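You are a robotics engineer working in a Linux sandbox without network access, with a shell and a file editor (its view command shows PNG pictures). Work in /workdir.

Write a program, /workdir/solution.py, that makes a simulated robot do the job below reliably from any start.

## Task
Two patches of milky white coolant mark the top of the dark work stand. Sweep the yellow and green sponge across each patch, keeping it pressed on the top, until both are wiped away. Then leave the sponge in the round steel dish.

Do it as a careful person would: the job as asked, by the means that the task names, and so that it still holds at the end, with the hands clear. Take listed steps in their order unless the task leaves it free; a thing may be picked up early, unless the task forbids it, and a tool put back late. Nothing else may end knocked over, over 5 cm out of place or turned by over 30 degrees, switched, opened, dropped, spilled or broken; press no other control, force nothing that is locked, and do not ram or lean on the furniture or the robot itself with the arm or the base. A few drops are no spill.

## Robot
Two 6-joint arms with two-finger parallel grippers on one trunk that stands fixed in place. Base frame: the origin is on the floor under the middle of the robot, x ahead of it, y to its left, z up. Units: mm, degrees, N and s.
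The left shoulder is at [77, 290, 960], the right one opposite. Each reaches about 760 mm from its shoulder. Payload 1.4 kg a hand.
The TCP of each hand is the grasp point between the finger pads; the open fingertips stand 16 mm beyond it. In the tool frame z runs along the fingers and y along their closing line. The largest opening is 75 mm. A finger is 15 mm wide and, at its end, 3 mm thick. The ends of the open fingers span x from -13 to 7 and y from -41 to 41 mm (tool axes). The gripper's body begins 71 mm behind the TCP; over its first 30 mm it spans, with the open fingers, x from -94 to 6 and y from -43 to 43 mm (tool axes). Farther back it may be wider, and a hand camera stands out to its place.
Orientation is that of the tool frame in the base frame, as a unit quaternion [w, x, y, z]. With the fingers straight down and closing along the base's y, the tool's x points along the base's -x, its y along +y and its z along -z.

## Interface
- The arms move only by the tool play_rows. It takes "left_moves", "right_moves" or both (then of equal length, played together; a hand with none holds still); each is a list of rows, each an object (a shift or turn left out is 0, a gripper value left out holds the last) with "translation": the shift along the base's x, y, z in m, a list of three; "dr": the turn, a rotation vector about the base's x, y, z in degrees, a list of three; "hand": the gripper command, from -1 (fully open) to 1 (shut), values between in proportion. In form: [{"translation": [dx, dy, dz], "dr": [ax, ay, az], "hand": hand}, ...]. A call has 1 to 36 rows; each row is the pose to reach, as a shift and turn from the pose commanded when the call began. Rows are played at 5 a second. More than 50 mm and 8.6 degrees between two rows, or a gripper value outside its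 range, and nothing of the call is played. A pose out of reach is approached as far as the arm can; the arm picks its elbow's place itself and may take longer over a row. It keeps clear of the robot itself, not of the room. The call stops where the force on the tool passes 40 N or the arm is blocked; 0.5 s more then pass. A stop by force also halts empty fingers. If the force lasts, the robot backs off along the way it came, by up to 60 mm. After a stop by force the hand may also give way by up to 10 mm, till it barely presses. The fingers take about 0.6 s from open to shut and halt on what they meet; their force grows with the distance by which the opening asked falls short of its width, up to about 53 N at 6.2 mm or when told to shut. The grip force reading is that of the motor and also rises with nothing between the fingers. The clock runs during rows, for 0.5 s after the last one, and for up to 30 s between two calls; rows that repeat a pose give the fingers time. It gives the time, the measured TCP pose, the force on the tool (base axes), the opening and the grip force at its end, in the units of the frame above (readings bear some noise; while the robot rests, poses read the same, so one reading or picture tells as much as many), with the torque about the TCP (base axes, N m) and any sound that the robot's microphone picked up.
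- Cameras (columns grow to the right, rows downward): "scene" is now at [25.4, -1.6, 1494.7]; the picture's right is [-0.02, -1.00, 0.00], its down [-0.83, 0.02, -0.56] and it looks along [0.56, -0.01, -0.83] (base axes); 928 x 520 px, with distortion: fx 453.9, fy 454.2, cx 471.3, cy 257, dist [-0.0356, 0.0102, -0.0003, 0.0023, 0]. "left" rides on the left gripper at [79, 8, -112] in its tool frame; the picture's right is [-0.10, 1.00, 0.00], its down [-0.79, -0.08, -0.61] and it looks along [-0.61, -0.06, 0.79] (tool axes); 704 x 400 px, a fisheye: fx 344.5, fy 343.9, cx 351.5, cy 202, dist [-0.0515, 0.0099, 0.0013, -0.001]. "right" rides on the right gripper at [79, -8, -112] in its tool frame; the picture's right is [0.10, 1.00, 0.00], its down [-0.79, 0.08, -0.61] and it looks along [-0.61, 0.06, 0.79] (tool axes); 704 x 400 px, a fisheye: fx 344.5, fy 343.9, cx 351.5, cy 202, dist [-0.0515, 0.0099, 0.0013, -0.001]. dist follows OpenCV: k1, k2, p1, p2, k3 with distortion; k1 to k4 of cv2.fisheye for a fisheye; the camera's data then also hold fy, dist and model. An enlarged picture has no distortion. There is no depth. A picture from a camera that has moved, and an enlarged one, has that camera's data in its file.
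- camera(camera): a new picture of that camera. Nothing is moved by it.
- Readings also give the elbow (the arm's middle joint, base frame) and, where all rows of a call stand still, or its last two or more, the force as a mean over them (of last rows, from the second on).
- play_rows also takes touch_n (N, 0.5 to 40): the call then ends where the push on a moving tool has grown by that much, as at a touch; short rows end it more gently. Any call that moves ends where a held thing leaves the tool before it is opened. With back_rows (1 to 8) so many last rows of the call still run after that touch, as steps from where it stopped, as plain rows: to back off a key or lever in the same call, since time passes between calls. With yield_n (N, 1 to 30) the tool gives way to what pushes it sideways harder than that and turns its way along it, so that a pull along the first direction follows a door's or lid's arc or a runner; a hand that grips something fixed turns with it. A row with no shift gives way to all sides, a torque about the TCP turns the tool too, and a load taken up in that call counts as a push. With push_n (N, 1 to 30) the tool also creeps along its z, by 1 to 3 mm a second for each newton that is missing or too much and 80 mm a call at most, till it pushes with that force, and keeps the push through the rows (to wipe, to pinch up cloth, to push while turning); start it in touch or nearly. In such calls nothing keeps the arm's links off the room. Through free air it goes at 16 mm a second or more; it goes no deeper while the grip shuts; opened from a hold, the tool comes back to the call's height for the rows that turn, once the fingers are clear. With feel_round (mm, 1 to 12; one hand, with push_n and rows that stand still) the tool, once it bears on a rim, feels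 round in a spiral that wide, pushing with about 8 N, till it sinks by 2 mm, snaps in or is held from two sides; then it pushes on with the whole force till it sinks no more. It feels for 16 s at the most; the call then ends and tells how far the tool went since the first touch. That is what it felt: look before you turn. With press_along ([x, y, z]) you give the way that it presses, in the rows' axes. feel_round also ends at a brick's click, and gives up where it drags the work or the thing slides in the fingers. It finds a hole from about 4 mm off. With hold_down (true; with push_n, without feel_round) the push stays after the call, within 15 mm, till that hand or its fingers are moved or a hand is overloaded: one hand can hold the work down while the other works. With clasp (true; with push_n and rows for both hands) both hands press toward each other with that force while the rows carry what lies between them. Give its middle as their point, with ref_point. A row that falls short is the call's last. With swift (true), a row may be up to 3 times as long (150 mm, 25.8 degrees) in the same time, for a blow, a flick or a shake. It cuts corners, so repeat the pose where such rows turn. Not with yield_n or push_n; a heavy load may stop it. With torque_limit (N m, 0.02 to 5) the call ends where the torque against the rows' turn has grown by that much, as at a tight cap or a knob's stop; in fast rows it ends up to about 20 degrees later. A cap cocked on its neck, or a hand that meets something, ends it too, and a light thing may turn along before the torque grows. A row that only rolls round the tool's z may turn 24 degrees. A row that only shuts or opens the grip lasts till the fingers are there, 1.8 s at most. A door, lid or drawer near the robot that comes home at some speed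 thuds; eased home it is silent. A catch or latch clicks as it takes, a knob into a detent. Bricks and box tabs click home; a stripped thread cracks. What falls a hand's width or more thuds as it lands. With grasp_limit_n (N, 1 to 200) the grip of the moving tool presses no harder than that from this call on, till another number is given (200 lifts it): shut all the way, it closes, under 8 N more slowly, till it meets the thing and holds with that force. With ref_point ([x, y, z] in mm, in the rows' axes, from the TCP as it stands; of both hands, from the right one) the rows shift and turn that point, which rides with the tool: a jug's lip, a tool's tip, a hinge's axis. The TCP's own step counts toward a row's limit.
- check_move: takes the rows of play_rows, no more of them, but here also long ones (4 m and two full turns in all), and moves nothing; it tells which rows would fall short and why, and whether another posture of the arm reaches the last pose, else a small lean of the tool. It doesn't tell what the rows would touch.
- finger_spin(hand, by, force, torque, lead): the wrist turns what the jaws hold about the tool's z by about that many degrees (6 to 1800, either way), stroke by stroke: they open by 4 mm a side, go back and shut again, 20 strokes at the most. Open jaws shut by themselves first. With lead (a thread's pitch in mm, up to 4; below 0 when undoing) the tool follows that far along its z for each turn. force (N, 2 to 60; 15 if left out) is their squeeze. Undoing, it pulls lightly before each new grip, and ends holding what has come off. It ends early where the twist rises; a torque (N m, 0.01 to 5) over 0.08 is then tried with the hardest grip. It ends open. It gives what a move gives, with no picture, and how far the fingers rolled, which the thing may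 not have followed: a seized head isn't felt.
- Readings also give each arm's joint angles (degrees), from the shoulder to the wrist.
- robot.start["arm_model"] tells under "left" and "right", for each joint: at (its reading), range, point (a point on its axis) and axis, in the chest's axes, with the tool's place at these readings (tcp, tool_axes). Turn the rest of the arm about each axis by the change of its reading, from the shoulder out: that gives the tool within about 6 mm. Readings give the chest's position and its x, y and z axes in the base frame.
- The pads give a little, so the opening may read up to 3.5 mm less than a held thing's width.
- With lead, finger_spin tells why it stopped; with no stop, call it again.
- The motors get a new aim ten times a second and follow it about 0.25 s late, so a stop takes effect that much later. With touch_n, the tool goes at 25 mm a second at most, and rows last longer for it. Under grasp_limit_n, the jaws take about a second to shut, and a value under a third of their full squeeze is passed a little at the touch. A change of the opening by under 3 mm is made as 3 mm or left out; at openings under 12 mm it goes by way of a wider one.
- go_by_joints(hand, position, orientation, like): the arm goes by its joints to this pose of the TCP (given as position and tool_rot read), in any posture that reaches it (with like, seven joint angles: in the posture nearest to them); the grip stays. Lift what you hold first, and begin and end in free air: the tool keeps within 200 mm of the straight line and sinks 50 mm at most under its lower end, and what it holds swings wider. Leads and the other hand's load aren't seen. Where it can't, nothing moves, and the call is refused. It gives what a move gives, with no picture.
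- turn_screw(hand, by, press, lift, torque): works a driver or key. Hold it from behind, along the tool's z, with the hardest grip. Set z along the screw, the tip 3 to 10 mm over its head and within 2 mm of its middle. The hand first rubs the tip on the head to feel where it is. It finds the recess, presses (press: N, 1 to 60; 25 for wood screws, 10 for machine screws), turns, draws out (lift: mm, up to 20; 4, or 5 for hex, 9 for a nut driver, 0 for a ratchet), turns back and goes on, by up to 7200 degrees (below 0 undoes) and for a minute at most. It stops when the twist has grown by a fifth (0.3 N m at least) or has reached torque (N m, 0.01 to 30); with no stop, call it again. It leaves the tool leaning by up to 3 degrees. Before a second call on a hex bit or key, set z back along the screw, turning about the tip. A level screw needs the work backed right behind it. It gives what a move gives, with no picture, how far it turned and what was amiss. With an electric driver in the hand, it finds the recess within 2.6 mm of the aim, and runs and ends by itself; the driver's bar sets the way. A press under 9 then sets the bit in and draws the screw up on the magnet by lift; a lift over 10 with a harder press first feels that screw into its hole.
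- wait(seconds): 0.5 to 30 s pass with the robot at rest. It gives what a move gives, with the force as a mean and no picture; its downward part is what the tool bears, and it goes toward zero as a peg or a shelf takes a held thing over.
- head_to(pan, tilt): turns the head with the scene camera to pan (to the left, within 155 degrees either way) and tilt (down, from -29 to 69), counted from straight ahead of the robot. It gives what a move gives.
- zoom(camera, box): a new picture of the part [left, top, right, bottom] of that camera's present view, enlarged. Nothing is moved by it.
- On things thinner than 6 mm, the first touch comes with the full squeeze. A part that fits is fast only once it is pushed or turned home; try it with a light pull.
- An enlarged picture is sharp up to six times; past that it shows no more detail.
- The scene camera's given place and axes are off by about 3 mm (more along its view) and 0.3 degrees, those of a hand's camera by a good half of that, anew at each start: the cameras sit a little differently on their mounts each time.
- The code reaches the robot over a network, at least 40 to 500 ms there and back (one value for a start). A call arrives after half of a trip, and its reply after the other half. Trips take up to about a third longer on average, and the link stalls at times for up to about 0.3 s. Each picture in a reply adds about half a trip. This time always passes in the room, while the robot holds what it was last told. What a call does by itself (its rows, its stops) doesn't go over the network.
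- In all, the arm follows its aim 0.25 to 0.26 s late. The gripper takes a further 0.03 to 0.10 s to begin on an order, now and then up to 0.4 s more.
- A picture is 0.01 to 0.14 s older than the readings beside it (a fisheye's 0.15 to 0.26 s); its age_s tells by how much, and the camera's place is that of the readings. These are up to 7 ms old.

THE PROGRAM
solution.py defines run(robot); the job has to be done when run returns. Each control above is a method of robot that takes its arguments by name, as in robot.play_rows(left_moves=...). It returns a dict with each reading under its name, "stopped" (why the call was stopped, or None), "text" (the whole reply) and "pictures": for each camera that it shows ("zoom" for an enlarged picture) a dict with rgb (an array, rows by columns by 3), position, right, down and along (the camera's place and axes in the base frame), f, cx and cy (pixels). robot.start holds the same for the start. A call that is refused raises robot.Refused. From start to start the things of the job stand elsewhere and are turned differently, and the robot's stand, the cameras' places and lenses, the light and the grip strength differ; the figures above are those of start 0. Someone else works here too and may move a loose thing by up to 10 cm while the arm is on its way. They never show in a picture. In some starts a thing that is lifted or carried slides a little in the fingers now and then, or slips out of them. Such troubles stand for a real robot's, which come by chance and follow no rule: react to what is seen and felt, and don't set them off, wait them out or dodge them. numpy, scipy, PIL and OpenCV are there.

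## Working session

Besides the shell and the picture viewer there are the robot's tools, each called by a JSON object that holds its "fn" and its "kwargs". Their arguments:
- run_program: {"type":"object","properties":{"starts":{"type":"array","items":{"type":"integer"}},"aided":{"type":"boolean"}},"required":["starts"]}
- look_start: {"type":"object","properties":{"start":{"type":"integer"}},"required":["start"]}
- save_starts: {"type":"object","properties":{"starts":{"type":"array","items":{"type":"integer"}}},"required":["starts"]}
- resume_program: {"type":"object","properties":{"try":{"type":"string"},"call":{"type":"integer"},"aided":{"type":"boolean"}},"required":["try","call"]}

Start 0 reads:
clock: 0.0
left_position: [300.4, 143.8, 1009.6]
left_tool_rot: [-0.005, 0.002, 1.0, 0.007]
left_contact_force: [0.3, 0.0, 0.0]
left_ft_torque: [0.04, 0.04, -0.01]
left_finger_gap: 75.0
left_grip_force: 0.0
left_joint angles: [29.0, 12.7, 0.0, 83.8, 84.4, 90.4, 28.8]
left_elbow: [128.0, 262.1, 1218.0]
right_position: [308.3, -125.5, 995.8]
right_tool_rot: [0.001, -0.001, 1.0, 0.004]
right_contact_force: [-0.6, -0.2, 0.6]
right_ft_torque: [0.03, 0.01, -0.01]
right_finger_gap: 75.0
right_grip_force: 0.1
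right_joint angles: [30.6, 14.9, 0.0, 84.2, 80.6, 89.6, 30.5]
right_elbow: [135.1, -254.9, 1215.0]
chest position: [-0.0, -0.0, 960.1]
chest axes: [[1.0, -0.0002, 0.0], [0.0002, 1.0, 0.0], [0.0, 0.0, 1.0]]
head pan, tilt: [-1.2, 55.7]
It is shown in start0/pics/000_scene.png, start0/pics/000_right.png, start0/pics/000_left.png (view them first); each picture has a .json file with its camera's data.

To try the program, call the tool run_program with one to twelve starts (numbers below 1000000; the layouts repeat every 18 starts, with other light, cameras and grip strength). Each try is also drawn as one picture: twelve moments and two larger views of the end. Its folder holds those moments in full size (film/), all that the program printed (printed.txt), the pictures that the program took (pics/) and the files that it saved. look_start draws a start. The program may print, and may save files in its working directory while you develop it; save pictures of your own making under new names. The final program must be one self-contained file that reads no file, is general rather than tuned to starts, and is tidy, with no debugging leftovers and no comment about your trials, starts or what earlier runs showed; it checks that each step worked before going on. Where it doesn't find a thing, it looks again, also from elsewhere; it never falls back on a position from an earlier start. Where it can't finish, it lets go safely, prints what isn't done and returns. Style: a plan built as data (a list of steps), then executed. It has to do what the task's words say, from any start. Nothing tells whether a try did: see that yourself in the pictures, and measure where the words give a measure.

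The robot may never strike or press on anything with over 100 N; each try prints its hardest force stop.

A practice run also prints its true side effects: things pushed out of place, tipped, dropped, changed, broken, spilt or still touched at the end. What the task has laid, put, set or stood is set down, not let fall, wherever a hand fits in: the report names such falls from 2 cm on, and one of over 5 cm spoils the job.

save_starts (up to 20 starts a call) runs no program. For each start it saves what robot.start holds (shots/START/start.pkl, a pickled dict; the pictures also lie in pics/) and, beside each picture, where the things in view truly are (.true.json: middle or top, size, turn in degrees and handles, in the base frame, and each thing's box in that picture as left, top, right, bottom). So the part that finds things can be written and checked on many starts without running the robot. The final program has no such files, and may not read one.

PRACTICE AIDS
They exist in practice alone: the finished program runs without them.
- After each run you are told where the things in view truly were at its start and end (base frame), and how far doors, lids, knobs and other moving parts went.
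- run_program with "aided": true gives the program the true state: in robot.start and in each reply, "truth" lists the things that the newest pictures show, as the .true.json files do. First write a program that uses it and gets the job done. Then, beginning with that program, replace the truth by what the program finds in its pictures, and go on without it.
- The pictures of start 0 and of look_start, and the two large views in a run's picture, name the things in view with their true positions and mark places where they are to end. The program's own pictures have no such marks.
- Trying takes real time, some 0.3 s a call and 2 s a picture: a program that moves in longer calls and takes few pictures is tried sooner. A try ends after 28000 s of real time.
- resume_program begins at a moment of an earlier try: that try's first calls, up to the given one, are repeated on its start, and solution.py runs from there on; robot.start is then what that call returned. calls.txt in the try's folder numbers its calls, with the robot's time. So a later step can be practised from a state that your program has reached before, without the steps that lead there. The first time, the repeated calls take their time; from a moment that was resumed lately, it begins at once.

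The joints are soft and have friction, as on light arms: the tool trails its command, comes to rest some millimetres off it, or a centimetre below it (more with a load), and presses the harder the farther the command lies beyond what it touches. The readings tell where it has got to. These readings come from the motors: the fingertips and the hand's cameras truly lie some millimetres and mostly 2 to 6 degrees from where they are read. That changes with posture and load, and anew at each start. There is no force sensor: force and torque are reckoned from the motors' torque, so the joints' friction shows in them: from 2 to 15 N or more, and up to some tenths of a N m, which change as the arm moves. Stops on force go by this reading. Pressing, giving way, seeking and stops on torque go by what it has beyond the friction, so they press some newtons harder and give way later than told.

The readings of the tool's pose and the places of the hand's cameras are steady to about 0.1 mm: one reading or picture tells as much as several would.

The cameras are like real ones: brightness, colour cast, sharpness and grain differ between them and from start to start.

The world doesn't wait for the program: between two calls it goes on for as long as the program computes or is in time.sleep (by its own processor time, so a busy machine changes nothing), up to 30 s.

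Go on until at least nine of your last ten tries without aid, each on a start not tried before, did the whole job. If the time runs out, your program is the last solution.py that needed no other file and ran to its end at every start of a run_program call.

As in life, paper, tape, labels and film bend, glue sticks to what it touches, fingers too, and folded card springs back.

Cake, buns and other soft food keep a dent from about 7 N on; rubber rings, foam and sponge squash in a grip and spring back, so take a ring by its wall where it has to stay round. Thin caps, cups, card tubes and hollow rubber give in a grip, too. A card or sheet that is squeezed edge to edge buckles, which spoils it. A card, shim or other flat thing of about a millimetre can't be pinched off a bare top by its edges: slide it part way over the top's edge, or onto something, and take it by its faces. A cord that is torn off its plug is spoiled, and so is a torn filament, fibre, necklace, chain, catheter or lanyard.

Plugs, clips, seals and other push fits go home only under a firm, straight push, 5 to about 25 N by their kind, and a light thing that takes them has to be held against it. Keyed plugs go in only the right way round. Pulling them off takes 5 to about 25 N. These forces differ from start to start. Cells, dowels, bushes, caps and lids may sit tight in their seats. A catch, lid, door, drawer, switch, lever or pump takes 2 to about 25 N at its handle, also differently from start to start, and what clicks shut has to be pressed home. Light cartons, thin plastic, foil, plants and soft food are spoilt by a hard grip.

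```bash
cd /workdir; ls -laR . | head -50; cat start0/pics/*.json; nproc; python3 -c "import cv2, scipy, numpy; print(cv2.__version__, scipy.__version__, numpy.__version__)"
```

```text
.:
total 16
drwxr-xr-x  4 agent agent 4096 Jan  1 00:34 .
drwxr-xr-x 22 root  root  4096 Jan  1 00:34 ..
drwxr-xr-x  2 agent agent 4096 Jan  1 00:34 pics
drwxr-xr-x  3 agent agent 4096 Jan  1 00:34 start0

./pics:
total 8
drwxr-xr-x 2 agent agent 4096 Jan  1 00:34 .
drwxr-xr-x 4 agent agent 4096 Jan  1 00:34 ..

./start0:
total 12
drwxr-xr-x 3 agent agent 4096 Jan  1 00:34 .
drwxr-xr-x 4 agent agent 4096 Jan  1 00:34 ..
drwxr-xr-x 2 agent agent 4096 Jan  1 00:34 pics

./start0/pics:
total 1384
drwxr-xr-x 2 agent agent   4096 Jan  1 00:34 .
drwxr-xr-x 3 agent agent   4096 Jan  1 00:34 ..
-rw-r--r-- 1 agent agent    271 Jan  1  1970 000_left.json
-rw-r--r-- 1 agent agent 372529 Jan  1  1970 000_left.png
-rw-r--r-- 1 agent agent    270 Jan  1  1970 000_right.json
-rw-r--r-- 1 agent agent 417232 Jan  1  1970 000_right.png
-rw-r--r-- 1 agent agent    273 Jan  1  1970 000_scene.json
-rw-r--r-- 1 agent agent 605305 Jan  1  1970 000_scene.png
{"position": [222.1, 150.5, 1123.5], "right": [0.101, 0.9948, 0.0142], "down": [0.7919, -0.089, 0.6041], "along": [0.6022, -0.0497, -0.7968], "f": 344.5, "cx": 351.5, "cy": 202.0, "fy": 343.9, "dist": [-0.0515, 0.0099, 0.0013, -0.001], "model": "fisheye", "age_s": 0.166}{"position": [228.6, -134.1, 1107.2], "right": [-0.0994, 0.995, 0.009], "down": [0.7854, 0.0729, 0.6148], "along": [0.611, 0.0682, -0.7886], "f": 344.5, "cx": 351.5, "cy": 202.0, "fy": 343.9, "dist": [-0.0515, 0.0099, 0.0013, -0.001], "model": "fisheye", "age_s": 0.208}{"position": [25.4, -1.6, 1494.7], "right": [-0.0219, -0.9998, 0.0], "down": [-0.826, 0.0181, -0.5633], "along": [0.5632, -0.0123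, -0.8262], "f": 453.9, "cx": 471.3, "cy": 257.0, "fy": 454.2, "dist": [-0.0356, 0.0102, -0.0003, 0.0023, 0], "model": "radial", "age_s": 0.104}2
4.12.0 1.16.1 2.3.5
```

View /workdir/start0/pics/000_scene.png

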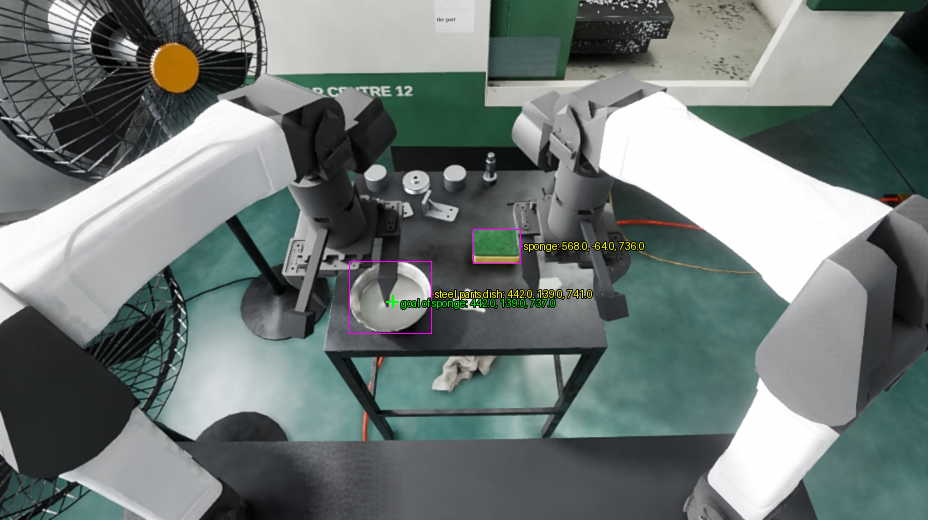

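View /workdir/start0/pics/000_right.png

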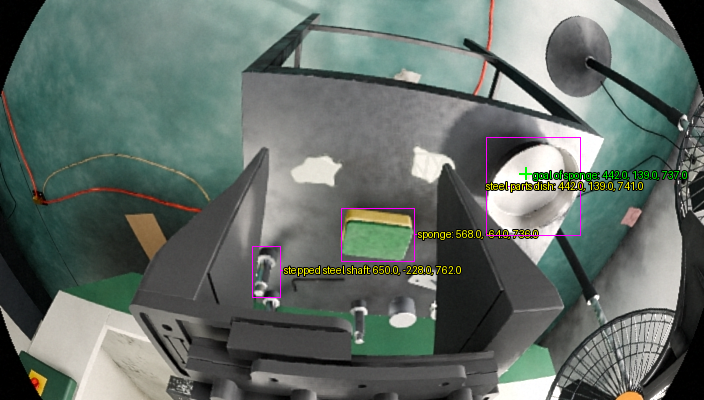

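View /workdir/start0/pics/000_left.png

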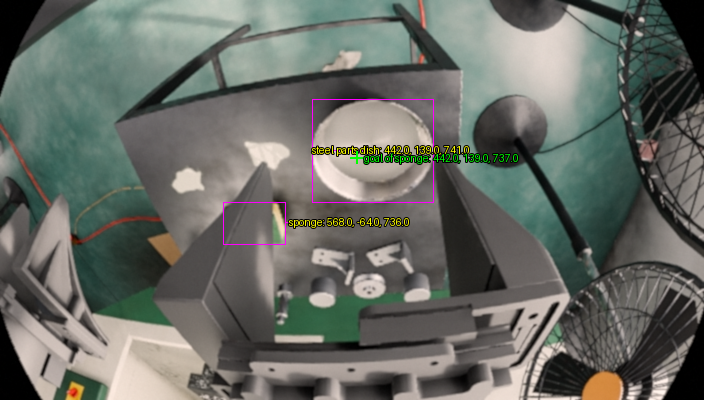

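{"fn": "save_starts", "kwargs": {"starts": [0,1,2,3,4,5,6,7,8,9,10,11,12,13,14,15,16,17]}}

```text
shots/0: start.pkl, pics/000_scene.true.json, pics/000_right.true.json, pics/000_left.true.json
shots/1: start.pkl, pics/000_scene.true.json, pics/000_right.true.json, pics/000_left.true.json
shots/2: start.pkl, pics/000_scene.true.json, pics/000_right.true.json, pics/000_left.true.json
shots/3: start.pkl, pics/000_scene.true.json, pics/000_right.true.json, pics/000_left.true.json
shots/4: start.pkl, pics/000_scene.true.json, pics/000_right.true.json, pics/000_left.true.json
shots/5: start.pkl, pics/000_scene.true.json, pics/000_right.true.json, pics/000_left.true.json
shots/6: start.pkl, pics/000_scene.true.json, pics/000_right.true.json, pics/000_left.true.json
shots/7: start.pkl, pics/000_scene.true.json, pics/000_right.true.json, pics/000_left.true.json
shots/8: start.pkl, pics/000_scene.true.json, pics/000_right.true.json, pics/000_left.true.json
shots/9: start.pkl, pics/000_scene.true.json, pics/000_right.true.json, pics/000_left.true.json
shots/10: start.pkl, pics/000_scene.true.json, pics/000_right.true.json, pics/000_left.true.json
shots/11: start.pkl, pics/000_scene.true.json, pics/000_right.true.json, pics/000_left.true.json
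shots/12: start.pkl, pics/000_scene.true.json, pics/000_right.true.json, pics/000_left.true.json
shots/13: start.pkl, pics/000_scene.true.json, pics/000_right.true.json, pics/000_left.true.json
shots/14: start.pkl, pics/000_scene.true.json, pics/000_right.true.json, pics/000_left.true.json
shots/15: start.pkl, pics/000_scene.true.json, pics/000_right.true.json, pics/000_left.true.json
shots/16: start.pkl, pics/000_scene.true.json, pics/000_right.true.json, pics/000_left.true.json
shots/17: start.pkl, pics/000_scene.true.json, pics/000_right.true.json, pics/000_left.true.json
```

```bash
cd /workdir; ls -R . | head -40
```

```text
.:
pics
shots
start0

./pics:

./shots:
0
1
10
11
12
13
14
15
16
17
2
3
4
5
6
7
8
9

./shots/0:
pics
start.pkl

./shots/0/pics:
000_left.json
000_left.png
000_left.true.json
000_right.json
000_right.png
000_right.true.json
000_scene.json
000_scene.png
```

```bash
cd /workdir; cat shots/0/pics/000_scene.true.json; echo; cat shots/0/pics/000_right.true.json; echo; python3 -c "
import pickle, numpy as np
s=pickle.load(open('shots/0/start.pkl','rb'))
for k,v in s.items():
    if k=='pictures':
        for c,p in v.items():
            print(c,{a:(b if a!='rgb' else b.shape) for a,b in p.items()})
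    else: print(k,repr(v))
"
```

```text
{"time_s": 0.0, "things": [{"name": "sponge", "centre": [568.0, -64.0, 736.0], "corners": [[597.0, -110.0, 737.0], [599.0, -20.0, 749.0], [539.0, -19.0, 723.0], [537.0, -108.0, 723.0]], "top_z": 752.0, "box": [473, 229, 520, 263]}, {"name": "steel parts dish", "centre": [442.0, 139.0, 741.0], "size": [150.0, 146.0, 42.0], "yaw": -174.0, "tilt": 0, "foot_top_z": [720.0, 762.0], "box": [349, 261, 431, 333]}, {"name": "stepped steel shaft", "centre": [650.0, -228.0, 762.0], "size": [32.0, 32.0, 85.0], "yaw": 120.0, "tilt": 0, "foot_top_z": [720.0, 805.0]}]}
{"time_s": 0.0, "things": [{"name": "sponge", "centre": [568.0, -64.0, 736.0], "corners": [[597.0, -110.0, 737.0], [599.0, -20.0, 749.0], [539.0, -19.0, 723.0], [537.0, -108.0, 723.0]], "top_z": 752.0, "box": [341, 208, 414, 261]}, {"name": "steel parts dish", "centre": [442.0, 139.0, 741.0], "size": [150.0, 146.0, 42.0], "yaw": -174.0, "tilt": 0, "foot_top_z": [720.0, 762.0], "box": [486, 137, 580, 235]}, {"name": "stepped steel shaft", "centre": [650.0, -228.0, 762.0], "size": [32.0, 32.0, 85.0], "yaw": 120.0, "tilt": 0, "foot_top_z": [720.0, 805.0], "box": [252, 246, 280, 297]}]}
stopped None
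text 'clock: 0.0\nleft_position: [300.4, 143.8, 1009.6]\nleft_tool_rot: [-0.005, 0.002, 1.0, 0.007]\nleft_contact_force: [0.3, 0.0, 0.0]\nleft_ft_torque: [0.04, 0.04, -0.01]\nleft_finger_gap: 75.0\nleft_grip_force: 0.0\nleft_joint angles: [29.0, 12.7, 0.0, 83.8, 84.4, 90.4, 28.8]\nleft_elbow: [128.0, 262.1, 1218.0]\nright_position: [308.3, -125.5, 995.8]\nright_tool_rot: [0.001, -0.001, 1.0, 0.004]\nright_contact_force: [-0.6, -0.2, 0.6]\nright_ft_torque: [0.03, 0.01, -0.01]\nright_finger_gap: 75.0\nright_grip_force: 0.1\nright_joint angles: [30.6, 14.9, 0.0, 84.2, 80.6, 89.6, 30.5]\nright_elbow: [135.1, -254.9, 1215.0]\nchest position: [-0.0, -0.0, 960.1]\nchest axes: [[1.0, -0.0002, 0.0], [0.0002, 1.0, 0.0], [0.0, 0.0, 1.0]]\nhead pan, tilt: [-1.2, 55.7]'
clock 0.0
left_position [300.4, 143.8, 1009.6]
left_tool_rot [-0.005, 0.002, 1.0, 0.007]
left_contact_force [0.3, 0.0, 0.0]
left_ft_torque [0.04, 0.04, -0.01]
left_finger_gap 75.0
left_grip_force 0.0
left_joint angles [29.0, 12.7, 0.0, 83.8, 84.4, 90.4, 28.8]
left_elbow [128.0, 262.1, 1218.0]
right_position [308.3, -125.5, 995.8]
right_tool_rot [0.001, -0.001, 1.0, 0.004]
right_contact_force [-0.6, -0.2, 0.6]
right_ft_torque [0.03, 0.01, -0.01]
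right_finger_gap 75.0
right_grip_force 0.1
right_joint angles [30.6, 14.9, 0.0, 84.2, 80.6, 89.6, 30.5]
right_elbow [135.1, -254.9, 1215.0]
chest position [-0.0, -0.0, 960.1]
chest axes [[1.0, -0.0002, 0.0], [0.0002, 1.0, 0.0], [0.0, 0.0, 1.0]]
head pan, tilt [-1.2, 55.7]
scene {'position': array([  25.4,   -1.6, 1494.7]), 'right': array([-0.0219, -0.9998,  0.    ]), 'down': array([-0.826 ,  0.0181, -0.5633]), 'along': array([ 0.5632, -0.0123, -0.8262]), 'f': 453.9, 'cx': 471.3, 'cy': 257.0, 'fy': 454.2, 'dist': array([-0.0356,  0.0102, -0.0003,  0.0023,  0.    ]), 'model': 'radial', 'age_s': 0.104, 'rgb': (520, 928, 3)}
right {'position': array([ 228.6, -134.1, 1107.2]), 'right': array([-0.0994,  0.995 ,  0.009 ]), 'down': array([0.7854, 0.0729, 0.6148]), 'along': array([ 0.611 ,  0.0682, -0.7886]), 'f': 344.5, 'cx': 351.5, 'cy': 202.0, 'fy': 343.9, 'dist': array([-0.0515,  0.0099,  0.0013, -0.001 ]), 'model': 'fisheye', 'age_s': 0.208, 'rgb': (400, 704, 3)}
left {'position': array([ 222.1,  150.5, 1123.5]), 'right': array([0.101 , 0.9948, 0.0142]), 'down': array([ 0.7919, -0.089 ,  0.6041]), 'along': array([ 0.6022, -0.0497, -0.7968]), 'f': 344.5, 'cx': 351.5, 'cy': 202.0, 'fy': 343.9, 'dist': array([-0.0515,  0.0099,  0.0013, -0.001 ]), 'model': 'fisheye', 'age_s': 0.166, 'rgb': (400, 704, 3)}
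arm_model {'left': {'at': [29.01, 12.67, 0.0, 83.81, 84.4, 90.43, 28.81], 'range': [[-148.0, 173.0], [-88.0, 118.0], [0.0, 0.0], [2.0, 175.0], [-88.0, 88.0], [2.0, 178.0], [-118.0, 118.0]], 'point': [[60.0, 300.0, -40.9], [77.5, 290.3, 0.0], [77.5, 290.3, 0.0], [128.1, 262.2, 257.6], [346.9, 140.9, 289.5], [380.5, 122.3, 214.9], [345.6, 141.9, 180.3]], 'axis': [[0.0, 0.0, -1.0], [0.4849, 0.8745, 0.0], [0.0, 0.0, 0.0], [0.4849, 0.8745, 0.0], [0.4849, 0.8745, 0.0], [0.8744, -0.4849, -0.0153], [0.0098, -0.0139, 0.9999]], 'slides': [False, False, False, False, False, False, False], 'tcp': [300.3, 143.9, 49.7], 'tool_axes': [[-0.9999, 0.0034, 0.0099], [0.0035, 0.9999, 0.0139], [-0.0098, 0.0139, -0.9999]]}, 'right': {'at': [30.65, 14.85, 0.0, 84.19, 80.63, 89.6, 30.52], 'range': [[-148.0, 173.0], [-88.0, 118.0], [0.0, 0.0], [2.0, 175.0], [-88.0, 88.0], [2.0, 178.0], [-118.0, 118.0]], 'point': [[60.0, -300.0, -40.9], [77.2, -289.8, 0.0], [77.2, -289.8, 0.0], [135.4, -255.3, 255.2], [351.7, -127.1, 275.9], [386.0, -106.8, 202.2], [352.1, -126.6, 166.6]], 'axis': [[0.0, 0.0, 1.0], [-0.5098, 0.8603, 0.0], [0.0, 0.0, 0.0], [-0.5098, 0.8603, 0.0], [-0.5098, 0.8603, 0.0], [-0.8603, -0.5098, -0.0058], [0.0014, 0.0089, -1.0]], 'slides': [False, False, False, False, False, False, False], 'tcp': [308.3, -125.6, 35.6], 'tool_axes': [[-1.0, -0.0023, -0.0014], [-0.0024, 1.0, 0.0089], [0.0014, 0.0089, -1.0]]}}
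```

```bash
cd /workdir; mkdir -p view; python3 -c "
import cv2, numpy as np
for k in range(3):
    ims=[cv2.imread(f'shots/{i}/pics/000_scene.png') for i in range(k*6,k*6+6)]
    for j,im in enumerate(ims): cv2.putText(im,str(k*6+j),(10,30),0,1,(0,0,255),2)
    g=np.vstack([np.hstack(ims[r*2:r*2+2]) for r in range(3)])
    cv2.imwrite(f'view/scenes{k}.jpg',g,[1,90])
"
```

```text
(no output)
```

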